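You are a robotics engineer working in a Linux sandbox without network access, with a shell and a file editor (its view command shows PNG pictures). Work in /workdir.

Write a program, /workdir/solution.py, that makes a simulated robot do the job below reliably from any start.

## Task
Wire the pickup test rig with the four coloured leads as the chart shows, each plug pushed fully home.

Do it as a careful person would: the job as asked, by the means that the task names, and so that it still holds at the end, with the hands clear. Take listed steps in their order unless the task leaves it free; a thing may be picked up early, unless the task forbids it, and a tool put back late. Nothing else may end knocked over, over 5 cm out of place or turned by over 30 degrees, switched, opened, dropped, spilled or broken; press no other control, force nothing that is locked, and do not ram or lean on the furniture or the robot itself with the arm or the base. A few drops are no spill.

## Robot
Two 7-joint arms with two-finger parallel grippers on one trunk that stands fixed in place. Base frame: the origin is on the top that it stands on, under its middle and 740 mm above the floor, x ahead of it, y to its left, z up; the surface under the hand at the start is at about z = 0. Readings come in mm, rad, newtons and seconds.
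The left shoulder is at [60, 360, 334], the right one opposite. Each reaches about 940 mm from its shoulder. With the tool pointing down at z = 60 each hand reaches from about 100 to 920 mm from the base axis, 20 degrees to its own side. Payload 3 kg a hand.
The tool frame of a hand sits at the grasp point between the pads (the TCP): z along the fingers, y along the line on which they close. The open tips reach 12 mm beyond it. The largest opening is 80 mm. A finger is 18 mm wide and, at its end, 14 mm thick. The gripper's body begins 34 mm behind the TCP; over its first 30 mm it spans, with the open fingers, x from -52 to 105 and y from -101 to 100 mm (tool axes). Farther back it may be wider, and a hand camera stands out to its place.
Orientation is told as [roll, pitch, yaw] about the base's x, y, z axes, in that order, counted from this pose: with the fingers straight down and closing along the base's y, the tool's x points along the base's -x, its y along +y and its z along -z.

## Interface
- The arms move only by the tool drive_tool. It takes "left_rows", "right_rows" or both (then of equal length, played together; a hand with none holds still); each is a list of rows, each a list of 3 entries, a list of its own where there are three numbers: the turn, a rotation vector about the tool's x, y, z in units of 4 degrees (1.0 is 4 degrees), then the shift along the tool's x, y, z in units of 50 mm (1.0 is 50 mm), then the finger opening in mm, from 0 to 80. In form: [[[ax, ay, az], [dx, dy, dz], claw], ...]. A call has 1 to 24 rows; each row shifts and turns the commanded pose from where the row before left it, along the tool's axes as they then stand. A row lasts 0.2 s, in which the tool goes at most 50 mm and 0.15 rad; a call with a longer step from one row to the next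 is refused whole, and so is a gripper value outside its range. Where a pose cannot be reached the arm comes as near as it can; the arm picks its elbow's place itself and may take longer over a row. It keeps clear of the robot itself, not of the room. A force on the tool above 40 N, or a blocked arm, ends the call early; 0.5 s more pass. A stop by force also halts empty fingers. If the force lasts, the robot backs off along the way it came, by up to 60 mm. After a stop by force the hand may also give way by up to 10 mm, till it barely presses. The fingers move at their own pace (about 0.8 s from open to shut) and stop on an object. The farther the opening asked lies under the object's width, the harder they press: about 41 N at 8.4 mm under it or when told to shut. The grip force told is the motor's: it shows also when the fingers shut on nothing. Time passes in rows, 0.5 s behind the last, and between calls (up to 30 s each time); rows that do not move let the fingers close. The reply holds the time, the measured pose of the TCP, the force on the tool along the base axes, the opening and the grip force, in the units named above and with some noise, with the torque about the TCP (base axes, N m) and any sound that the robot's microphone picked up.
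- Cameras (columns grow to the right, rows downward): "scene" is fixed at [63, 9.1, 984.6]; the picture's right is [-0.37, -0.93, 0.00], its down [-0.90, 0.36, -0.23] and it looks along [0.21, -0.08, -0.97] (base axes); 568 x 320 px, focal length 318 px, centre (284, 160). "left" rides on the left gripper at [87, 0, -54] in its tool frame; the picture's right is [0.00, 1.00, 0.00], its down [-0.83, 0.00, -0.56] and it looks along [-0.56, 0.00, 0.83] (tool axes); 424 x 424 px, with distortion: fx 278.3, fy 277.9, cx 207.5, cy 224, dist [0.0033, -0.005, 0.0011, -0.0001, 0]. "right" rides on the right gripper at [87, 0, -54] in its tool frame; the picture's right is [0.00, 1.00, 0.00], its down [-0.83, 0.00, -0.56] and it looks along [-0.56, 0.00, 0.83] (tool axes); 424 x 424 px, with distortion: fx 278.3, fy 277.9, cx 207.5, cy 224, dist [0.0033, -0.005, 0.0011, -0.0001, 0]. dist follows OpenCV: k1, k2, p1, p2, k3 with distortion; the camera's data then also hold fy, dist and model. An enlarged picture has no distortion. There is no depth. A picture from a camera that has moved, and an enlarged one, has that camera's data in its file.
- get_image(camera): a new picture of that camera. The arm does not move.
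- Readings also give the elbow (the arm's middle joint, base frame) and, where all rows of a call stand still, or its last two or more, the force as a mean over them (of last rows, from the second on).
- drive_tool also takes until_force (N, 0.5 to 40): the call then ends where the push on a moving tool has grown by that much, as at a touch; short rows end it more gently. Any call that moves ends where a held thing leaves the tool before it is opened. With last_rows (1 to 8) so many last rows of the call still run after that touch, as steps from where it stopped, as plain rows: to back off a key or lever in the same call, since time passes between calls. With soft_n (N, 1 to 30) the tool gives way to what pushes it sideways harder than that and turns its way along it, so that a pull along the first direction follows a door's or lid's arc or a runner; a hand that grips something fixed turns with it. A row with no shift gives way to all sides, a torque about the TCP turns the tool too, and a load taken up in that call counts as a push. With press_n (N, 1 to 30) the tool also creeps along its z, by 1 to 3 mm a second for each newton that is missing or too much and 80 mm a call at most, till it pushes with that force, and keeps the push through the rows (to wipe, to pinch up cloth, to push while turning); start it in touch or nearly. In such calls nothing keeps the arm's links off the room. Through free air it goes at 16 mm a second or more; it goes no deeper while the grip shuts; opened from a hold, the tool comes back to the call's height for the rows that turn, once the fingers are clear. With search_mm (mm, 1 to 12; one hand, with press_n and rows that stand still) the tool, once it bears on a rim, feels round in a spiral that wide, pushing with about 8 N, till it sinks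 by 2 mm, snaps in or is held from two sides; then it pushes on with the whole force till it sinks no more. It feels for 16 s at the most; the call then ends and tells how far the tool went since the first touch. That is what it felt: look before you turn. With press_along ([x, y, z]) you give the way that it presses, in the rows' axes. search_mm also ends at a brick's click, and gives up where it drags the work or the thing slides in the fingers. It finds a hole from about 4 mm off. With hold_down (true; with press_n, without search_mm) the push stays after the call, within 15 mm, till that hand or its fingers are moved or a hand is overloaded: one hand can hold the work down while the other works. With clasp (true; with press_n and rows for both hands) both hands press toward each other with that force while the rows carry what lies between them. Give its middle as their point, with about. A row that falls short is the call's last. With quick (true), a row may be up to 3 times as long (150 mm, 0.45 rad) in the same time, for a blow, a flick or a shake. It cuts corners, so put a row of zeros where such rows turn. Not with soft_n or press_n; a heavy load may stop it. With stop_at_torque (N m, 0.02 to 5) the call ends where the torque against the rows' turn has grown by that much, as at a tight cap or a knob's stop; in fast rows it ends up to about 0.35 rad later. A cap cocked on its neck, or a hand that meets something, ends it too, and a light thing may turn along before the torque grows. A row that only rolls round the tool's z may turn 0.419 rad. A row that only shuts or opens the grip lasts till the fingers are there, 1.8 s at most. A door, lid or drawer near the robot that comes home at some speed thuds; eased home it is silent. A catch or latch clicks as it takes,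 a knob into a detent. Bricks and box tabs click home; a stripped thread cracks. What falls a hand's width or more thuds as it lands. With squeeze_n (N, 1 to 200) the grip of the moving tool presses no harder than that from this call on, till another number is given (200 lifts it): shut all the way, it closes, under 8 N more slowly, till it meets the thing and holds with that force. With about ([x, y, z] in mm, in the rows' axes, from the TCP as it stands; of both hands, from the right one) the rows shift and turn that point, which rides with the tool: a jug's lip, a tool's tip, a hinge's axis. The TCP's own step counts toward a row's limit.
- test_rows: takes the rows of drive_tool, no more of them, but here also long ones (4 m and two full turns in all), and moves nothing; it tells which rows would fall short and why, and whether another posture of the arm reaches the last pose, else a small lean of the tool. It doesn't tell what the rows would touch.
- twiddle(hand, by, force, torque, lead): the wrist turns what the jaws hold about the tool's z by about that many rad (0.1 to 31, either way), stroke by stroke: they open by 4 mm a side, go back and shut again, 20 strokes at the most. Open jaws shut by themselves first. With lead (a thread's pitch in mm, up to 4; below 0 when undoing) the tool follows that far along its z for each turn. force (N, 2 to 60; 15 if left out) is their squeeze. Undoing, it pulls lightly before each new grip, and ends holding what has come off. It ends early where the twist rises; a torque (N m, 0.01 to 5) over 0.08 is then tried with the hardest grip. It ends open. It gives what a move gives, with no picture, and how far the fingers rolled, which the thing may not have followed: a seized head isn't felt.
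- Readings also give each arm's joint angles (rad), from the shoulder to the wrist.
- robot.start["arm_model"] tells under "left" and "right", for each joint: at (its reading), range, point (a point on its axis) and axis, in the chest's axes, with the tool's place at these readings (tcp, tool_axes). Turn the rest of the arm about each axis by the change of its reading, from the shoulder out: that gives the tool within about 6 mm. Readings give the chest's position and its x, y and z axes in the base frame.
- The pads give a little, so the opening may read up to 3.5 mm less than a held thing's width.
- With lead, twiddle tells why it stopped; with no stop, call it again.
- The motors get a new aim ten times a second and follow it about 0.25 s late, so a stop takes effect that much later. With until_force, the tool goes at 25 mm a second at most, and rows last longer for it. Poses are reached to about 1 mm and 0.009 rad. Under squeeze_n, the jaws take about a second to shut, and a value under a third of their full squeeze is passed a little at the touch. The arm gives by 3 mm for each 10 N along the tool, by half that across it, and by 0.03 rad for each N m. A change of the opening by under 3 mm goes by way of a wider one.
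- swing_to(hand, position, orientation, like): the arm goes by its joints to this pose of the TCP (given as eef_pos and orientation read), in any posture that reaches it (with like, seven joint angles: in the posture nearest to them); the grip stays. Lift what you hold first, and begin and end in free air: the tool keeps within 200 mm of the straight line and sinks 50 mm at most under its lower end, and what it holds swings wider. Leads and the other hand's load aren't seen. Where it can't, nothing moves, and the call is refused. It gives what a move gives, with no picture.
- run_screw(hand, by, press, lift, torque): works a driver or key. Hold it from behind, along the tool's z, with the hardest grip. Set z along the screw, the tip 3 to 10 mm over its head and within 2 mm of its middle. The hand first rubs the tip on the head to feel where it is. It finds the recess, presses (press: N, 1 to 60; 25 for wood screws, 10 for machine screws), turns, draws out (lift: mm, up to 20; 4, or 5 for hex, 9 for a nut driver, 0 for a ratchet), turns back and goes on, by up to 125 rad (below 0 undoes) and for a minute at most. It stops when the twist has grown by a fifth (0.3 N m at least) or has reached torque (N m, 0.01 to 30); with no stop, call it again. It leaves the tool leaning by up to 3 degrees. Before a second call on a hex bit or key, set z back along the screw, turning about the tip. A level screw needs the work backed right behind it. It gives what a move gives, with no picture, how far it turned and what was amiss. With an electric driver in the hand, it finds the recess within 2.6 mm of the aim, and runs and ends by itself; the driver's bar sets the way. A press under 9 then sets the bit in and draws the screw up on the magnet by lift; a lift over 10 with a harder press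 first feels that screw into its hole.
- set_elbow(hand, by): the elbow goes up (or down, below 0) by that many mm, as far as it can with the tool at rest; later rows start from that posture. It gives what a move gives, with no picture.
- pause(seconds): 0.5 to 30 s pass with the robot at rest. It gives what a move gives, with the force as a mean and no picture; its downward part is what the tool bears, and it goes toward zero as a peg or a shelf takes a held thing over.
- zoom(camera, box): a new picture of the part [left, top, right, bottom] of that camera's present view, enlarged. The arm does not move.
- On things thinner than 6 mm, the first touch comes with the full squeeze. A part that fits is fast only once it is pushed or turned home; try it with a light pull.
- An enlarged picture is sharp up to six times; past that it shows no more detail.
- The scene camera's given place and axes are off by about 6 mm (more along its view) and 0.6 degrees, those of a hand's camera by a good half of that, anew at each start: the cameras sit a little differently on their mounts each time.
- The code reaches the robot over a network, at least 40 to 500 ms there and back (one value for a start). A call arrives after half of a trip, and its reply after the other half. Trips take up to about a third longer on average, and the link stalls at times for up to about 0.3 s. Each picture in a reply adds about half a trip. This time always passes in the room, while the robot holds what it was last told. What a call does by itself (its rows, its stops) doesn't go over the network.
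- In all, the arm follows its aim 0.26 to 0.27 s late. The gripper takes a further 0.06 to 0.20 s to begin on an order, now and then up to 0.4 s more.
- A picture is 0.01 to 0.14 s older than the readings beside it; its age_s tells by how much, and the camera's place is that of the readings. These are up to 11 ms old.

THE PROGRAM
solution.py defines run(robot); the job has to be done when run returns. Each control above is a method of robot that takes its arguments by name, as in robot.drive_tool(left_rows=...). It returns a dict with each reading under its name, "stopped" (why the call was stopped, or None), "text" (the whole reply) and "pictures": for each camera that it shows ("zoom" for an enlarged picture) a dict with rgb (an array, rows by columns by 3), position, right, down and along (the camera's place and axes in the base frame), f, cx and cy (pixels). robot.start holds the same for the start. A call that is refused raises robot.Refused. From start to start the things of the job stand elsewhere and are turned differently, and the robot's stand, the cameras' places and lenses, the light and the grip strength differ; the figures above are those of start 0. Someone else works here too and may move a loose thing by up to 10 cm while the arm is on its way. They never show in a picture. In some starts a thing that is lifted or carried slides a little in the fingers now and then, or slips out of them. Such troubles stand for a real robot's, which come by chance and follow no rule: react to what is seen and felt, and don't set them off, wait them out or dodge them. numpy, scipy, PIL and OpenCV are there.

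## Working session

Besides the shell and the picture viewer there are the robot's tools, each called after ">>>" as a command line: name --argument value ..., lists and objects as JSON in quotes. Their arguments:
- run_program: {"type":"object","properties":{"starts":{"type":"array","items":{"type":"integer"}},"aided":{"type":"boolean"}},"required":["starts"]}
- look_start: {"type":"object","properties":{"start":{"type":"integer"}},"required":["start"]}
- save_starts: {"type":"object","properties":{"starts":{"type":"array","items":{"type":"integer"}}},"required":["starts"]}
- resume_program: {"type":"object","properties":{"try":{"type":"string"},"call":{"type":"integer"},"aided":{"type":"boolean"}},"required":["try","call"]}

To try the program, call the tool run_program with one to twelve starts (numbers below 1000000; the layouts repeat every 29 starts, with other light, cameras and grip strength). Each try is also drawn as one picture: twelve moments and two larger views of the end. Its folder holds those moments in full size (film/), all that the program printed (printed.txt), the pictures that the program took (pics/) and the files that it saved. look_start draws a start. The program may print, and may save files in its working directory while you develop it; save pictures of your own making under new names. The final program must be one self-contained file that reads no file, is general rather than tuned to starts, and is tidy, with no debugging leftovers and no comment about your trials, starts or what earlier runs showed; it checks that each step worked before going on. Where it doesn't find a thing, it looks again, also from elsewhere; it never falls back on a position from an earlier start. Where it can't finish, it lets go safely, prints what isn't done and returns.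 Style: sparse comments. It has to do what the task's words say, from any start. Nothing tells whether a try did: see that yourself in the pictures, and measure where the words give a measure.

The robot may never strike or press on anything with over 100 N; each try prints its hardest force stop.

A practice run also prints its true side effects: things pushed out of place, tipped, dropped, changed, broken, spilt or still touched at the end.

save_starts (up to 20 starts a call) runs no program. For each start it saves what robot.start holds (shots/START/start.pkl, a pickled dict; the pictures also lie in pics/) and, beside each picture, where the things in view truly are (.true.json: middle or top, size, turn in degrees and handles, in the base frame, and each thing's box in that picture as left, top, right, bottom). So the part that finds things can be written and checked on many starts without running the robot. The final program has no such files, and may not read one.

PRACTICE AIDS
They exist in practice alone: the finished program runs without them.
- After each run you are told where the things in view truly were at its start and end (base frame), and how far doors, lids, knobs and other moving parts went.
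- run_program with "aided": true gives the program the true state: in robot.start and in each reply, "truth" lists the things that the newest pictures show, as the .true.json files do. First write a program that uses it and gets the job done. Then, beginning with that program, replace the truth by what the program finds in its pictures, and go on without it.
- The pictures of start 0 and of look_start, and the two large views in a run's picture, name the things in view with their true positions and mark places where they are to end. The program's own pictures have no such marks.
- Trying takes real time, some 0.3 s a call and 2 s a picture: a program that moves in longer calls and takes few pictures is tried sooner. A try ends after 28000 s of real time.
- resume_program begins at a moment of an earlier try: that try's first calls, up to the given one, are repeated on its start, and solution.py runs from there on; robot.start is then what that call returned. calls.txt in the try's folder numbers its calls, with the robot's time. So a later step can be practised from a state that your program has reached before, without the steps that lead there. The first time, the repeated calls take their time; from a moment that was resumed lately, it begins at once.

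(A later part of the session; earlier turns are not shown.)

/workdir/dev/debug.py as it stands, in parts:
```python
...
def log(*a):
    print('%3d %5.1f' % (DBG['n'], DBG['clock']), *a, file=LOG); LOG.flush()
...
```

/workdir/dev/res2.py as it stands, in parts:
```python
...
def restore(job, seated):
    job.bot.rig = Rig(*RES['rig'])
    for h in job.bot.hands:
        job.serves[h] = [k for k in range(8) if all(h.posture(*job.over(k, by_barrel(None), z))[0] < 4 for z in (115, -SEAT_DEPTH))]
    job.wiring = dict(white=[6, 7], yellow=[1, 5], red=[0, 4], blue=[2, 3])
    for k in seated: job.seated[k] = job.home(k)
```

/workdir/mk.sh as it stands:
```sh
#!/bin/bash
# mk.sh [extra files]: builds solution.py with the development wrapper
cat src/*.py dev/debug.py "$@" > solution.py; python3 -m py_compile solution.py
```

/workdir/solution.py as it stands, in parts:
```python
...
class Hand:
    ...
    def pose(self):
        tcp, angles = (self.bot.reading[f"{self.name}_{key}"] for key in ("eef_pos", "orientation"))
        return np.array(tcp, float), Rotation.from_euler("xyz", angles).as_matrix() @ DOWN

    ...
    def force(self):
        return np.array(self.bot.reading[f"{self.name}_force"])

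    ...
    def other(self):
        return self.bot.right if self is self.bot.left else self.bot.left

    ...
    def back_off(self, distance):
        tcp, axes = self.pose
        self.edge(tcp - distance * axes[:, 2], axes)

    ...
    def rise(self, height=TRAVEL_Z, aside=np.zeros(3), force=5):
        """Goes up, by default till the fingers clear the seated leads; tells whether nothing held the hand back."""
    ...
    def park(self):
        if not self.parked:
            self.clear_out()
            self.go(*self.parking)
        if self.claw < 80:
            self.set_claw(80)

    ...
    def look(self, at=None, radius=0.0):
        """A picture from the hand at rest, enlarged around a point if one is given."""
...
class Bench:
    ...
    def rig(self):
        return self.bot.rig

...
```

```bash
cd /workdir; sed -n 62,305p src/h_job.py
```

```text
                hand.park()
            rig = self.rig and calibrate(views, self.rig)
            if rig:
                break
        else:
            raise Trouble("the sockets of the rig were not found")
        self.bot.rig = rig
        for hand in self.bot.hands:
            self.serves[hand] = [k for k in range(len(SOCKET_Y)) if all(
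                hand.posture(*self.over(k, by_barrel(None), height))[0] < 4 for height in (115, -SEAT_DEPTH))]

    def learn_wiring(self):
        for hand in (self.bot.right, self.bot.left):
            middle = 0.0
            for back, height, elsewhere in ((30, 360, -140), (30, 360, 140), (10, 390, 0), (60, 340, 0)):
                with contextlib.suppress(Trouble):
                    hand.go(self.rig.to_base([-back, middle, height]), upright(self.rig.yaw, -18))
                    seen = chart_middle(hand.look(), self.rig)
                    if seen is not None and abs(seen - middle) < 30:
                        halves = chart_points(self.rig, seen + np.array([125, -125]), [150])[0]
                        self.wiring = read_chart(*(chart_labels(hand.look(half, 150), self.rig, seen, side)
                                                   for half, side in zip(halves, (1, -1)))) or {}
                    middle = elsewhere if seen is None else seen
                if self.wiring:
                    return hand.park()
            hand.park()
        raise Trouble("the chart could not be read")

    def home(self, k):
        colour = next(colour for colour, sockets in self.wiring.items() if k in sockets)
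        return Plug(colour, self.rig.sockets[k] * [1, 1, 0] + HOME_Z * Z, -Z)

    def over(self, k, held, height):
        """The tool pose that has a held plug upright, with its tip this high over a socket."""
        axes = upright(self.rig.yaw, np.degrees(np.arctan2(-held.axis[0], held.axis[2])))
        return self.rig.sockets[k] + height * Z - axes @ held.at(TIP), axes

    def free(self, colour):
        return [k for k in self.wiring[colour] if k not in self.seated]

    def anchor(self, colour):
        """Where the cable leaves a seated plug of a lead, or None."""
        return next((plug.at(TAIL) for plug in self.seated.values() if plug.colour == colour), None)

    def givers(self, colour):
        return [hand for hand in self.bot.hands if set(self.free(colour)) & set(self.serves[hand.other])]

    def look_at_socket(self, k):
        """How high the plug in a socket stands as seen from close by, or None."""
        hand, home = self.bot.left if self.rig.sockets[k][1] > -60 else self.bot.right, self.home(k)
        height = None
        for yaw in (0, -100 * hand.side):
            if height is None:
                with contextlib.suppress(Trouble):
                    hand.go(*hand.aiming(home.at(BARREL_REAR), 280, upright(yaw)))
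                    height = standing_height(home, [hand.look(home.middle, 50)])
        hand.park()
        return height

    def inspect(self):
        """Looks which of the plugs put in so far are there, and which of those stand too high."""
        self.high = {}
        for box in ([0, 1, 2], [3, 4, 5, 6], [7]):
            if self.tolerance.keys() & box:
                sockets = self.rig.sockets[box]
                views = [hand.look(sockets.mean(0) + 20 * Z, np.ptp(sockets[:, 1]) / 2 + 40) for hand in self.bot.hands]
                for k in self.tolerance.keys() & box:
                    height = standing_height(self.home(k), views)
                    if (height is None) == (k in self.seated) or (height or 0) > self.tolerance[k]:
                        height = self.look_at_socket(k)
                    self.seated.pop(k, None)
                    if height is not None:
                        self.seated[k] = self.home(k)
                        if height > self.tolerance[k]:
                            self.high[k] = height

    def plugs_in(self, view, colour):
        """Candidates in one view, leaving out the seated plugs and the arms' bases."""
        balls = np.vstack([hand.arm.balls(hand.joints[None])[0, :5] - [0, 0, 0, 15] for hand in self.bot.hands]
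                          + [[*plug.at(BARREL_MIDDLE), 16] for plug in self.seated.values()])

        def allowed(points):
            sight = unit(points - view.eye)
            aside = np.linalg.norm(np.cross(sight[:, None], balls[:, :3] - view.eye), axis=-1)
            nearer = sight @ (balls[:, :3] - view.eye).T < np.linalg.norm(points - view.eye, axis=-1, keepdims=True)
            return ~((aside < balls[:, 3]) & nearer).any(1)

        if colour not in view.plugs:
            view.plugs[colour] = lying_plugs(view, colour, allowed) if self.free(colour) else []
        return view.plugs[colour]

    def neighbours(self, plug, view):
        """The other plugs that a view shows, and the seated ones."""
        found = [other for colour in COLOURS for other in self.plugs_in(view, colour) if other.score > 0.55]
        line = [plug.at(BARREL_MIDDLE), view.at_height(view.project(plug.at(BARREL_MIDDLE)), BARREL_R) - 0.01 * Z]
        found = [other for other in found if segment_distance(other.at(BARREL_MIDDLE), *line) > 11]
        return found + list(self.seated.values())

    def find(self, colour, wide):
        """The loose plugs of a lead in a wide view from each hand, each with its enlarged views."""
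        guesses = [place_in_depth(plug, view, wide, self.rig) for view in wide for plug in self.plugs_in(view, colour)]
        found, tried, count = [], list(self.seated.values()), len(self.free(colour))
        for guess in sorted(guesses, key=lambda plug: -plug.score)[:8]:
            sure = sum(plug.score > 0.75 for plug, _ in found)
            if sure < count and not any(guess.same_as(other) for other in tried):
                views = [hand.look(guess.middle, 50) for hand in self.bot.hands]
                plug = refine_loose(guess, views, self.rig, 2.5)
                known = [other for other, _ in found] + list(self.seated.values())
                if plug.score > 0.5 and abs(plug.axis[2]) < 0.85 and not any(plug.same_as(other) for other in known):
                    found.append((plug, views))
                tried += [guess, plug]
        found.sort(key=lambda item: -item[0].score)
        return [item for item in found[:count] if item[0].score > found[0][0].score - 0.2]


class Job(Bench):
    def __init__(self, robot):
        super().__init__(robot)
        self.misses = []
        self.setbacks = collections.Counter()

    def missed(self, plug):
        """The hands that failed to take a plug where it lies."""
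        return [hand for hand, other in self.misses if plug.same_as(other)]

    def choose(self, found, wide, alone=False):
        """The best grasp on the plugs found, with that plug's views. Alone, other loose plugs are left out."""
        options = []
        for plug, views in found:
            view = min(wide, key=lambda view: np.linalg.norm((view.eye - plug.middle)[:2]))
            hands = [] if self.missed(plug) else self.givers(plug.colour)
            others = list(self.seated.values()) if alone else self.neighbours(plug, view)
            grasp = plan_grasp(shaft_grips(plug), hands, others, view)
            if grasp and grasp.cost < 8 + 2 * (self.setbacks[plug.colour] % 9):
                # The plug that lies nearer to the boxes goes first, so that the easier one is left.
                options.append((grasp.cost + min(self.rig.distance(plug.middle), 90) / 30, grasp, views))
        return min(options, key=lambda option: option[0])[1:] if options else None

    def hover(self, grasp):
        """Brings the fingers over a grip, and straight down for the last part, so as not to sweep through cables."""
        hand = grasp.hand
        tcp, axes = hand.aim
        if np.linalg.norm((tcp - grasp.tcp)[:2]) > 20 or angle_between(axes, grasp.axes) > 20:
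            hand.clear_out()
            hand.go(grasp.overhead, grasp.axes, grasp.joints)
        if hand.claw != grasp.opening:
            hand.set_claw(grasp.opening)
        if hand.aim[0][2] > grasp.tcp[2] + HOVER + 20:
            hand.edge(grasp.tcp + HOVER * Z, grasp.axes)

    def look_again(self, grasp, far_views, grips):
        """Looks at a plug from right above it and plans the grasp anew, unless a box is in the line of sight."""
        hand, plug = grasp.hand, grasp.plug
        self.hover(grasp)
        view = hand.look(plug.middle, 75)
        if refine(plug, [view], 2 * np.eye(3)[:2], 0.05 * np.cross(Z, plug.axis)).score < 0.4:
            if self.rig.hides(plug.at(BARREL_MIDDLE), view.eye):
                return grasp
            raise Trouble("the plug is not where it was seen")
        plug = refine_loose(plug, [view, view] + far_views, self.rig, 1.5)
        plug = refine(plug, [view], np.eye(3)[:2], 0.03 * np.cross(Z, plug.axis), 4, 1.3)
        grasp = plan_grasp(grips(plug), [hand], self.neighbours(plug, view), view)
        if not grasp:
            raise Trouble("there is no room for the fingers")
        return grasp

    def close_on(self, grasp, entry):
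        """Comes down at an entry, slides from there to the grip and tells whether the fingers got hold of it."""
        hand, slide = grasp.hand, (grasp.tcp - entry) * [1, 1, 0]
        hand.edge(entry + max(17, 60 - entry[2]) * Z, grasp.axes)
        touched = hand.sink(entry[2])
        if (touched or hand.force[2] > 2) and not grasp.lengthwise:
            hand.shift(0.8 * Z)
        if hand.pose[0][2] > entry[2] + grasp.leeway:
            return False
        if slide.any() and hand.shift(slide, 4, until_force=5) and np.linalg.norm(hand.pose[0] - grasp.tcp) > 5:
            return False
        hand.set_claw(grasp.grip.width - 5 if grasp.lengthwise else 0)
        if hand.holds(grasp.grip.width):
            return True
        hand.set_claw(grasp.opening)
        return False

    def take(self, grasp):
        """Grips from above, or else from beyond the plug's tip, which pushes an overhanging cable aside."""
        self.hover(grasp)
        if self.close_on(grasp, grasp.tcp):
            return
        beyond = Grasp(self.rig, grasp.grip._replace(along=grasp.grip.along + 34))
        lies_flat = abs(grasp.plug.axis[2]) < 0.05 and grasp.plug.middle[2] < 12
        room = lies_flat and not grasp.lengthwise and beyond.clearance(self.rig, self.seated.values()) > 2
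        aside = (beyond.tcp - grasp.tcp) * [1, 1, 0]
        if not (room and grasp.hand.rise(beyond.tcp[2] + HOVER, aside) and self.close_on(grasp, beyond.tcp)):
            raise Trouble("the fingers did not get hold of the lead")

    def lift(self, hand, colour):
        anchor = self.anchor(colour)
        toward = np.zeros(3) if anchor is None else (anchor - hand.aim[0]) * [1, 1, 0]
        slack = unit(toward) * np.clip(np.linalg.norm(toward) - 230, 0, 80)
        force = min(5 + 2 * self.setbacks[colour], 11)
        if not (hand.rise(130, force=force) and hand.rise(aside=slack, force=force)) or hand.held_back:
            hand.put_down()
            raise Trouble("the lead is caught")
        if not hand.holds(2 * SHAFT_R):
            raise Trouble("the plug slipped out")

    def open_spot(self, plug, grasp, view):
        """How far to carry what a grasp holds so that the plug comes to lie where it can be picked up."""
        spots = level_grid(self.rig.origin[0] - np.arange(110.0, 211, 25), np.arange(-275.0, 151, 25), 7).reshape(-1, 3)
        others, anchor = self.neighbours(plug, view), self.anchor(plug.colour)
        ways = (spots - plug.middle) * [1, 1, 0]
        lengths = np.linalg.norm(ways, axis=1)
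        around = spots[:, None] + level_grid(*[np.arange(-40.0, 41, 4)] * 2, 0).reshape(-1, 3)
        cost = lengths / 70 + np.maximum(45 - lengths, 0) / 5 + np.maximum(230 - spots[:, 0], 0) / 50
        cost += sum(15 * ramp(view.sample(view.map(colour), around), 0.3, 0.8).mean(1)
                    for colour in COLOURS if colour != plug.colour)
        cost += sum(np.maximum(55 - other.distance(spots), 0) / 12 for other in others)
        cost += sum(np.maximum(165 - other.distance(spots), 0) / 50 for other in self.seated.values())
        if anchor is not None:
            span = np.linalg.norm(grasp.tcp + ways - anchor, axis=1)
            cost += np.maximum(span + grasp.grip.reach + 90 - CABLE_LENGTH, 0) / 15
        reachable = []
        for k in np.argsort(cost)[:50]:
            corners = [grasp.tcp, grasp.tcp + ways[k], grasp.overhead + ways[k], grasp.overhead]
            if len(reachable) < 10 and grasp.hand.follows(corners, grasp.axes, grasp.joints):
                moved = Plug(plug.colour, spots[k], plug.axis * [1, 1, 0])
                later = plan_grasp(shaft_grips(moved), self.givers(plug.colour), others, view)
                if later and later.cost < 6:
                    return ways[k]
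                reachable.append(k)
        if not reachable:
            raise Trouble("there is no open place within reach")
        return ways[reachable[0]]

    def carry(self, grasp, plug, way):
        hand = grasp.hand
        self.take(grasp)
        # A move away from the boxes leads out from under the seated cables and may stay low.
        low = way[0] < -0.7 * np.linalg.norm(way) and self.rig.to_rig(plug.middle)[0] < -30
        free = hand.rise(grasp.tcp[2] + 20 if low else TRAVEL_Z)
        if not hand.holds(grasp.grip.width):
            hand.set_claw(grasp.opening)
            raise Trouble("the lead slipped out")
        if free:
```

```bash
cd /workdir; ls runs/045_start1061/ | head; ls runs/045_start1061/pics | wc -l; sed -n 270,380p runs/045_start1061/calls.txt | tr '\n' ';' | cut -c1-5000; echo; cat runs/045_start1061/printed.txt | head -8; cat dev/mkres3.py; cat dev/x7.py; cat dev/debug.py
```

```text
calls.txt
film
film.png
pics
printed.txt
solution.py
1466
270 447.0 s zoom;271 447.5 s zoom;272 447.6 s zoom;273 453.4 s swing_to;274 454.8 s drive_tool;275 456.0 s swing_to;276 456.1 s zoom;277 457.6 s swing_to;278 460.6 s drive_tool;279 461.6 s drive_tool;280 466.9 s drive_tool;281 470.9 s drive_tool;282 472.6 s swing_to;283 475.0 s swing_to;284 476.6 s drive_tool;285 477.6 s swing_to;286 479.8 s drive_tool;287 481.0 s drive_tool;288 482.4 s drive_tool;289 483.8 s drive_tool;290 488.4 s swing_to;291 489.9 s drive_tool;292 493.0 s swing_to;293 494.1 s swing_to;294 495.0 s swing_to;295 496.8 s drive_tool;296 500.2 s drive_tool;297 501.6 s drive_tool;298 502.6 s swing_to;299 504.4 s drive_tool;300 505.7 s drive_tool;301 506.9 s drive_tool;302 508.1 s drive_tool;303 509.9 s drive_tool;304 511.1 s drive_tool;305 513.3 s drive_tool;306 515.2 s drive_tool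;307 516.3 s drive_tool;308 518.2 s drive_tool;309 519.0 s drive_tool;310 521.1 s drive_tool;311 522.3 s drive_tool;312 523.5 s drive_tool;313 524.9 s drive_tool;314 526.1 s drive_tool;315 527.4 s drive_tool;316 528.7 s drive_tool;317 529.8 s drive_tool;318 531.8 s drive_tool;319 533.1 s drive_tool;320 534.5 s drive_tool;321 535.7 s drive_tool;322 536.8 s drive_tool;323 538.7 s drive_tool;324 540.7 s drive_tool;325 542.7 s swing_to;326 545.0 s drive_tool;327 547.6 s swing_to;328 548.9 s drive_tool;329 548.9 s zoom;330 549.1 s zoom;331 549.2 s zoom;332 549.4 s zoom;333 553.4 s swing_to;334 553.5 s zoom;335 556.9 s swing_to;336 557.0 s zoom;337 558.8 s swing_to;338 558.9 s zoom;339 559.0 s zoom;340 559.2 s zoom;341 559.4 s zoom;342 559.8 s zoom;343 559.9 s zoom;344 564.0 s swing_to;345 564.1 s zoom;346 564.2 s zoom;347 564.6 s zoom;348 564.8 s zoom;349 565.0 s zoom;350 565.1 s zoom;351 565.4 s zoom;352 565.5 s zoom;353 569.2 s swing_to;354 569.5 s zoom;355 576.2 s swing_to;356 577.8 s drive_tool;357 578.7 s swing_to;358 579.9 s swing_to;359 581.7 s drive_tool;360 582.5 s drive_tool;361 583.6 s drive_tool;362 587.9 s drive_tool;363 589.3 s drive_tool;364 594.0 s drive_tool;365 595.0 s drive_tool;366 596.0 s drive_tool;367 601.9 s drive_tool;368 603.9 s swing_to;369 605.3 s drive_tool;370 605.4 s zoom;371 605.6 s zoom;372 605.7 s zoom;373 605.9 s zoom;374 609.9 s swing_to;375 610.0 s zoom;376 613.4 s swing_to;377 613.5 s zoom;378 615.3 s swing_to;379 615.4 s zoom;380 615.5 s zoom;

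The red lead needs another try: the red cable cannot be gripped.
The red lead needs another try: the red cable cannot be gripped.
The red lead needs another try: the red cable cannot be gripped.
The red lead needs another try: the red cable cannot be gripped.
The red lead needs another try: the red cable cannot be gripped.
The red lead needs another try: the red cable cannot be gripped.
The red lead needs another try: the red cable cannot be gripped.
The red lead needs another try: the red cable cannot be gripped.
# mkres3.py CALIB_RUNDIR "SEATED" K -> dev/res3.py: resumes the real job with a calibration from a short logged run (dev/x7.py)
import sys,pickle,numpy as np
st=pickle.load(open('/workdir/shots/0/start.pkl','rb')); d=pickle.load(open(f'/workdir/runs/{sys.argv[1]}/dbg.pkl','rb'))
def plain(v): return v.tolist() if isinstance(v,np.ndarray) else {k:plain(x) for k,x in v.items()} if isinstance(v,dict) else [plain(x) for x in v] if isinstance(v,(list,tuple)) else float(v) if isinstance(v,np.floating) else v
open('/workdir/dev/res3.py','w').write('RES = %r\nSEATED, K = %s, %s\n'%(plain(dict(arm_model=st['arm_model'],cams=d['cams'],rig=d['rig'])),sys.argv[2],sys.argv[3])+'''
_spy_init = Spy.__init__
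def _res_init(s, robot):
    _spy_init(s, robot); s.start = dict(robot.start); s.start['arm_model'] = RES['arm_model']
    s.start['pictures'] = {c: robot.get_image(camera=c)['pictures'][c] for c in ('left', 'right')}
Spy.__init__ = _res_init
def main(job):
    job.bot.rig = Rig(*RES['rig'])
    for h in job.bot.hands:
        for k, v in RES['cams'][h.name].items(): setattr(h.camera, k, np.array(v) if isinstance(v, list) else v)
        job.serves[h] = [k for k in range(8) if all(h.posture(*job.over(k, by_barrel(None), z))[0] < 4 for z in (115, -SEAT_DEPTH))]
    job.wiring = dict(white=[6, 7], yellow=[1, 5], red=[0, 4], blue=[2, 3])
    for k in SEATED: job.seated[k] = job.home(k); job.tolerance[k] = SNAPPED
    job.tolerance[K] = UNHEARD
    job.locate_rig = lambda: None; job.learn_wiring = job.inspect
    Job.run(job)
''')
def main(job):
    for hand in job.bot.hands:
        hand.claw = 80.0
        hand.shift(np.array([-20, 0, max(10, 380 - hand.pose[0][2])]), 45)
        hand.park()
    job.locate_rig()


# ---------------- development wrapper ----------------
import pickle, time, traceback, functools
np.set_printoptions(precision=1, suppress=True, linewidth=200)
JOB = []; LOG = open('log.txt', 'w'); DBG = dict(views=[], events=[], n=0, clock=0, truth=None)
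def log(*a):
    print('%3d %5.1f' % (DBG['n'], DBG['clock']), *a, file=LOG); LOG.flush()
def show(v):
    if isinstance(v, Plug): return '<%s %s %s %.2f>' % (v.colour, v.middle, np.array2string(v.axis, precision=3), v.score)
    if isinstance(v, Grasp): return '<G %s %s %s>' % (v.hand.name, v.tcp, (v.grip.width, v.grip.reach, v.opening, np.array(Rotation.from_matrix(v.axes@DOWN).as_euler('xyz',True)), round(float(v.cost),1)))
    if isinstance(v, Hand): return v.name
    if isinstance(v, View): return 'v%d' % v.number
    if isinstance(v, (list, tuple)): return '[' + ' '.join(show(x) for x in v) + ']'
    if isinstance(v, float): return '%.1f' % v
    return str(v)[:90] if not hasattr(v, '__next__') else ''
class Spy:
    def __init__(s, robot): s._r = robot; s.start = robot.start; s.Refused = robot.Refused
    def __getattr__(s, name):
        def f(**kw):
            try: r = getattr(s._r, name)(**kw)
            except s.Refused as e:
                log('     . REFUSED', name, np.array(kw.get('position', 0)), np.array(kw.get('like', 0)), str(e)[:60]); raise
            DBG['n'] += 1; DBG['clock'] = r.get('clock', DBG['clock'])
            if name in ('zoom', 'get_image'): DBG['truth'] = r.get('truth')
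            elif name == 'test_rows':
                if 'short' in r['text']: log('   test', r['text'][:130])
            else:
                extra = [l.split('; the commanded')[0][:150] for l in r['text'].split('\n') if not l.startswith(('left_', 'right_', 'chest', 'clock', 'stops so', 'hardest press')) and 'joints allow' not in l]
                opts = {k: v for k, v in kw.items() if not k.endswith('_rows') and k not in ('press_along', 'like', 'orientation', 'hand', 'position')}
                if 'position' in kw: opts = 'swing err %s' % (np.array(r[kw['hand'] + '_eef_pos']) - kw['position'])
                for h in ('left', 'right'):
                    if h + '_rows' in kw or kw.get('hand') == h:
                        log('     .', h[0], len(kw.get(h + '_rows', [])), opts or '', np.array(r[h + '_eef_pos']), 'F', np.array(r[h + '_force']),
                            'g', r[h + '_finger_gap'], 'q', np.array(r[h + '_joint angles']), *extra)
            return r
        return f
def traced(cls, name, args=True):
    inner = getattr(cls, name)
    @functools.wraps(inner)
    def f(self, *a, **k):
        log('>', name, show([x for x in a if not isinstance(x, list)]) if args else '')
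        try: r = inner(self, *a, **k)
        except Trouble as t:
            log('!!', name, t)
            if not hasattr(t, 'seen'):
                t.seen = 1
                if name in ('hand_over', 'insert', 'take', 'look_again', 'lift', 'reseat'): [self.bot.robot.get_image(camera=c) for c in ('left', 'right')]
            raise
        if r is not None: log('<', name, show(r)[:400] if name != 'view_rig' else '')
        if name == 'find': log('      truth', [t[1:] for t in DBG['plugs'] if t[0] == a[0]])
        if name == 'learn_wiring': log('   wiring', self.wiring, [v for v in self.serves.values()])
        if name == 'inspect': log('   seated', sorted(self.seated), self.high)
        return r
    setattr(cls, name, f)
for _n in 'view_rig learn_wiring look_at_socket inspect find unblock look_again close_on take lift open_spot carry relocate hand_over push_home insert plug_in rake free_socket reseat wire fetch step lay_down'.split(): traced(Job, _n)
_plan = plan_grasp
def plan_grasp(*a):
    t = time.process_time(); g = _plan(*a); log('   plan', show(a[0][0][1][0]) if a[0] else '', show(g), '%.1fs' % (time.process_time() - t)); return g
_trace = trace_cable
def trace_cable(plug, views, *a):
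    p = _trace(plug, views, *a); DBG['events'].append(('trace', vars(plug), [v.number for v in views], p)); log('   trace', len(p) * 6, p[0], p[-1], p[::5, 2].round()); return p
_height = standing_height
def standing_height(home, views):
    h = _height(home, views); T = [t[1][2] for t in DBG['plugs'] if t[0] == home.colour and np.linalg.norm((t[1] - home.middle)[:2]) < 6]
    log('   height', home.colour, round(home.middle[1]), show(h), T); return h
_look = Hand.look
def look(self, *a, **k):
    v = _look(self, *a, **k); v.number = DBG['n']
    import sys
    tag = sys._getframe(1).f_code.co_name
    if tag.startswith('<'): tag = sys._getframe(2).f_code.co_name
    T = DBG['truth']; T = T.get('things', T) if isinstance(T, dict) else T
    plugs = [(t['name'].split()[0], t['centre'], t.get('tilt')) for t in T or [] if 'plug' in t['name']]; DBG['plugs'] = plugs
    DBG['views'].append(dict(n=v.number, tag=tag, hand=self.name, f=v.f, centre=v.centre, hands=v.hands, truth=plugs, seated={k: p.colour for k, p in JOB[0].seated.items()}))
    log('   look', self.name, tag, 'x%.1f' % (v.f / self.camera.f))
    return v
Hand.look = look
def run(robot):
    job = Job(Spy(robot)); JOB.append(job); t0 = time.time()
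    try:
        globals().get('main', Job.run)(job); job.report(); print(dict(job.setbacks))
    except Exception:
        traceback.print_exc(file=LOG); print(traceback.format_exc()[-400:])
    finally:
        rig = job.bot.rig
        pickle.dump(dict(views=DBG['views'], events=DBG['events'], rig=rig and (*rig.origin[:2], rig.yaw),
                         cams={h.name: vars(h.camera) for h in job.bot.hands}), open('dbg.pkl', 'wb'))
        log('real', round(time.time() - t0)); LOG.close()
```

```bash
cd /workdir; cat dev/mkres2.py; cat dev/t41.py; cat dev/t42.py; ls runs/045_start1061/film; ls runs/045_start1061/pics | awk -F_ '{print $1}' | sort -un | awk '$1>=255 && $1<=380' | tr '\n' ' '
```

```text
# mkres2.py X Y -> dev/res2.py: resume support for an unlogged run (aided; given camera seats, true rig and heights)
import sys,pickle,numpy as np
st=pickle.load(open('/workdir/shots/0/start.pkl','rb'))
def plain(v): return v.tolist() if isinstance(v,np.ndarray) else {k:plain(x) for k,x in v.items()} if isinstance(v,dict) else [plain(x) for x in v] if isinstance(v,(list,tuple)) else float(v) if isinstance(v,np.floating) else v
open('/workdir/dev/res2.py','w').write('RES = %r\n'%plain(dict(arm_model=st['arm_model'],rig=(float(sys.argv[1]),float(sys.argv[2]),0)))+'''
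_spy_init = Spy.__init__
def _res_init(s, robot):
    _spy_init(s, robot); s.start = dict(robot.start); s.start['arm_model'] = RES['arm_model']
    s.start['pictures'] = {c: robot.get_image(camera=c)['pictures'][c] for c in ('left', 'right')}
Spy.__init__ = _res_init
def standing_height(home, views):
    T = [t[1][2] for t in DBG['plugs'] if t[0] == home.colour and np.linalg.norm((t[1] - home.middle)[:2]) < 6]
    log('   height', home.colour, round(home.middle[1]), T)
    return T[0] - 53.0 if T else None
def restore(job, seated):
    job.bot.rig = Rig(*RES['rig'])
    for h in job.bot.hands:
        job.serves[h] = [k for k in range(8) if all(h.posture(*job.over(k, by_barrel(None), z))[0] < 4 for z in (115, -SEAT_DEPTH))]
    job.wiring = dict(white=[6, 7], yellow=[1, 5], red=[0, 4], blue=[2, 3])
    for k in seated: job.seated[k] = job.home(k)
''')
# pictures of a run that are zoomed on a point: python3 dev/t41.py RUNDIR x y lo hi [cols size radius]
import sys,glob,cv2,os,json,numpy as np
sys.path.insert(0,'dev'); from grid import grid
run=sys.argv[1]; P=np.array([float(sys.argv[2]),float(sys.argv[3]),55]); lo,hi=int(sys.argv[4]),int(sys.argv[5])
cols,size,rad=(list(map(int,sys.argv[6:9])) or [5,270,60])
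L=[l.split() for l in open(f'runs/{run}/calls.txt')]
zs=[i for i,l in enumerate(L) if l[3]=='zoom']
files=sorted(glob.glob(f'runs/{run}/pics/*_zoom.png'),key=lambda f:int(os.path.basename(f).split('_')[0]))
ims=[]
for i,f in zip(zs,files):
    if not lo<=i+1<=hi: continue
    c=json.load(open(f[:-3]+'json')); c=c.get('camera',c) if isinstance(c.get('camera'),dict) else c
    d=np.array([c[k] for k in('right','down','along')])@(P-c['position'])
    u=np.array([c['cx'],c['cy']])+c['f']*d[:2]/d[2]; r=c['f']*rad/d[2]
    im=cv2.imread(f); h,w=im.shape[:2]
    if d[2]>0 and 0.15*w<u[0]<0.85*w and 0.15*h<u[1]<0.85*h and c['f']/d[2]>float(os.environ.get('RES',2)):
        M=np.array([[size/2/r,0,size/2-u[0]*size/2/r],[0,size/2/r,size/2-u[1]*size/2/r]])
        im=cv2.warpAffine(im,M,(size,size),flags=cv2.INTER_CUBIC); im=np.clip(im*1.35,0,255).astype(np.uint8)
        cv2.putText(im,f'{i+1}',(5,20),0,0.6,(0,255,0),2); ims.append(im)
print(len(ims)); ims=ims[::int(os.environ.get('SKIP',1))][:int(os.environ.get('N',20))]
cv2.imwrite('v/t.png',grid(ims,cols,size))
# all looks with a given tag of a logged run: python3 dev/t42.py RUNDIR tag [cols size]
import sys,glob,cv2,os,pickle,numpy as np
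sys.path.insert(0,'dev'); from grid import grid
run,tag=sys.argv[1:3]; cols,size=list(map(int,sys.argv[3:5])) or [6,220]
V=pickle.load(open(f'runs/{run}/dbg.pkl','rb'))['views']
files=sorted(glob.glob(f'runs/{run}/pics/*_zoom.png'),key=lambda f:int(os.path.basename(f).split('_')[0]))[-len(V):]
ims=[]
for v,f in zip(V,files):
    if v['tag'] in tag.split(','):
        im=np.clip(cv2.imread(f)*1.3,0,255).astype(np.uint8); cv2.putText(im,str(v['n']),(5,30),0,1,(0,255,0),2); ims.append(im)
print(len(ims)); cv2.imwrite('v/t.png',grid(ims[:int(os.environ.get('N',18))],cols,size))
00_0s.png
01_54s.png
02_94s.png
03_152s.png
04_246s.png
05_346s.png
06_532s.png
07_695s.png
08_857s.png
09_1056s.png
10_1240s.png
11_1461s.png
259 260 261 262 263 264 265 266 267 268 269 270 275 303 304 305 306 307 308 309 310 311 312 317 373 374 375 376 378 380 
```

```bash
cd /workdir; python3 dev/mkres2.py 410 -120; cat > dev/x8.py <<'EOF'
def main(job):
    restore(job, [6, 7, 1, 5, 0, 4])
    hand = next(h for h in job.bot.hands if not h.parked)
    hand.claw = 20.0
    _shift = Hand.shift
    def shift(self, *a, **k):
        r = _shift(self, *a, **k)
        self.other.look(self.pose[0], 130)
        return r
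    hand.other.look(hand.pose[0], 130); hand.look()
    hand.back_off(35)
    hand.other.look(hand.pose[0], 130); hand.look()
    Hand.shift = shift
    if hand.force[2] < -4 or not hand.rise(aside=-25 * X): log('tugged')
    hand.look()
    hand.park()
    hand.look(job.rig.sockets[4], 250)
EOF
./mk.sh dev/res2.py dev/x8.py
```

```text
(no output)
```

>>> resume_program --try "045_start1061" --call 297 --aided true

```text
start 1061: the program ran to its end; ended at 542 s after 42 calls; force stops 0; side effects: none; picture: runs/046_start1061/film.png
truly, at the start (base frame, mm): red patch lead middle [190.0, 58.0, 5.0]; red jack plug middle [154.0, -71.0, 8.0], turned 10.0 degrees; red jack plug middle [207.0, -74.0, 7.0], turned -174.0 degrees; yellow patch lead middle [302.0, 127.0, 3.0]; yellow jack plug middle [317.0, -7.0, 7.0], turned -111.0 degrees; yellow jack plug middle [354.0, 0.0, 7.0], turned -126.0 degrees; blue patch lead middle [276.0, -334.0, 3.0]; blue jack plug middle [210.0, -214.0, 7.0], turned 11.0 degrees; blue jack plug middle [248.0, -200.0, 7.0], turned 5.0 degrees; white patch lead middle [358.0, -304.0, 24.0]; white jack plug middle [305.0, -186.0, 7.0], turned -158.0 degrees; white jack plug middle [343.0, -171.0, 7.0], turned -157.0 degrees; wiring chart middle [617.0, -187.0, 133.0], turned -93.0 degrees
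truly, at the end (base frame, mm): red patch lead middle [430.0, -63.0, 104.0]; red jack plug middle [410.0, -159.0, 51.0], turned 53.0 degrees; red jack plug middle [410.0, 100.0, 51.0], turned 91.0 degrees; yellow patch lead middle [369.0, -77.0, 94.0]; yellow jack plug middle [410.0, 40.0, 51.0], turned 94.0 degrees; yellow jack plug middle [410.0, -201.0, 51.0], turned 127.0 degrees; blue patch lead middle [276.0, -334.0, 3.0]; blue jack plug middle [210.0, -214.0, 7.0], turned 11.0 degrees; blue jack plug middle [248.0, -200.0, 7.0], turned 5.0 degrees; white patch lead middle [366.0, -320.0, 68.0]; white jack plug middle [410.0, -340.0, 51.0], turned 138.0 degrees; white jack plug middle [410.0, -243.0, 51.0], turned 93.0 degrees
Not done: the blue plug in BRIDGE pickup, the blue plug in selector IN A.
{}
```

```bash
cd /workdir; cut -c1-250 runs/046_start1061/log.txt | grep -v look
```

```text
  3 503.2      . r 0 swing err [-0.2  0.3  0.2] [ 424.9 -157.8  104. ] F [-0.9 -0.2 -0.2] g 19.8 q [0.4 0.2 0.1 2.4 0.2 0.9 0.3]
  6 505.3      . r 9 {'until_force': 5} [ 419.3 -158.1  123.3] F [ 0.5  1.2 -1.3] g 19.6 q [0.4 0.2 0.1 2.4 0.2 0.9 0.3] stopped in row 3 (right hand): the force on the tool changed by as much as was asked
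  8 506.5      . r 7 {'until_force': 5} [ 419.6 -157.6  126. ] F [-0.1 -0.2  0.2] g 19.8 q [0.4 0.2 0.1 2.4 0.2 0.9 0.3] stopped in row 1 (right hand): the force on the tool changed by as much as was asked
  9 506.5 tugged
 11 508.1      . r 7 {'until_force': 5} [ 419.3 -157.5  135.3] F [-0.8  1.1 -1.8] g 19.9 q [0.4 0.1 0.1 2.4 0.2 1.  0.3] stopped in row 2 (right hand): the force on the tool changed by as much as was asked
 13 509.4      . r 6 {'until_force': 5} [ 419.4 -157.9  138.1] F [-0.2  1.1 -2.8] g 19.8 q [0.4 0.1 0.1 2.4 0.2 1.  0.3] stopped in row 2 (right hand): the force on the tool changed by as much as was asked
 15 511.4      . r 3 {'until_force': 5} [ 418.8 -158.1  108.8] F [-0.4 -0.7  0.6] g 19.8 q [0.4 0.2 0.1 2.4 0.2 0.9 0.3]
 17 512.7      . r 1  [ 419.1 -157.   108.8] F [-0.9  4.6 -0.4] g 49.3 q [0.4 0.2 0.1 2.4 0.2 0.9 0.3]
 18 514.9      . r 7 {'until_force': 5} [ 415.2 -129.6  107.9] F [-0.5 -3.7  0.4] g 50.6 q [0.4 0.2 0.1 2.4 0.2 0.9 0.3] stopped in row 4 (right hand): the force on the tool changed by as much as was asked
 20 517.0      . r 9 {'until_force': 5} [ 414.9 -128.9  129.6] F [ 0.6 -1.4 -1.6] g 50.0 q [0.4 0.2 0.1 2.4 0.2 0.9 0.4] stopped in row 3 (right hand): the force on the tool changed by as much as was asked
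 22 518.2      . r 7 {'until_force': 5} [ 414.5 -129.3  131. ] F [ 0.2 -0.6 -3.5] g 50.0 q [0.4 0.2 0.1 2.4 0.2 0.9 0.4] stopped in row 1 (right hand): the force on the tool changed by as much as was asked
 24 520.1      . r 3 {'until_force': 5} [ 415.1 -128.3  112.2] F [ 1.7 -0.8  2.3] g 50.0 q [0.4 0.2 0.1 2.4 0.2 0.9 0.4] stopped in row 3 (right hand): the force on the tool changed by as much as was asked
 26 521.1      . r 1  [ 415.1 -128.3  112.3] F [-0.3 -0.8  1.1] g 50.0 q [0.4 0.2 0.1 2.4 0.2 0.9 0.4]
 27 523.6      . r 7 {'until_force': 5} [ 425.7 -165.   110.9] F [-0.4  3.4 -1.7] g 49.3 q [0.4 0.2 0.1 2.4 0.2 0.9 0.3] stopped in row 5 (right hand): the force on the tool changed by as much as was asked
 29 525.0      . r 8 {'until_force': 5} [ 425.1 -163.8  118. ] F [-0.9  5.2 -4. ] g 48.9 q [0.4 0.2 0.1 2.4 0.2 0.9 0.3] stopped in row 2 (right hand): the force on the tool changed by as much as was asked
 31 526.5      . r 2 {'until_force': 5} [ 425.7 -165.   101. ] F [-0.2  2.3  0.6] g 49.5 q [0.4 0.2 0.1 2.4 0.2 0.9 0.3]
 33 527.8      . r 1  [ 425.6 -164.9  101. ] F [-0.5 -0.5 -0.2] g 15.8 q [0.4 0.2 0.1 2.4 0.2 0.9 0.3]
 34 531.3      . r 7 {'until_force': 5} [425.8 -96.  100.7] F [-0.6 -0.1 -0.5] g 15.8 q [0.4 0.3 0.1 2.3 0.2 0.9 0.4]
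 36 536.2      . r 9 {'until_force': 5} [425.5 -94.4 205.2] F [-0.9  0.1 -0.4] g 15.8 q [0.4 0.1 0.1 2.3 0.2 1.1 0.4]
 38 540.4      . r 0 swing err [-0.4 -0.3  0.3] [ 419.6 -330.3  500.3] F [0.1 0.3 0.1] g 15.8 q [ 0.  -0.6  0.   2.2  0.   1.5 -1.9]
 39 541.8      . r 1  [ 419.7 -330.2  500.2] F [ 0.5 -0.2  0.1] g 79.8 q [ 0.  -0.6  0.   2.2  0.   1.5 -1.9]
 40 541.8 real 97
```

```bash
cd /workdir; N=20 python3 dev/t42.py 046_start1061 main,shift 5 330
```

```text
20
```

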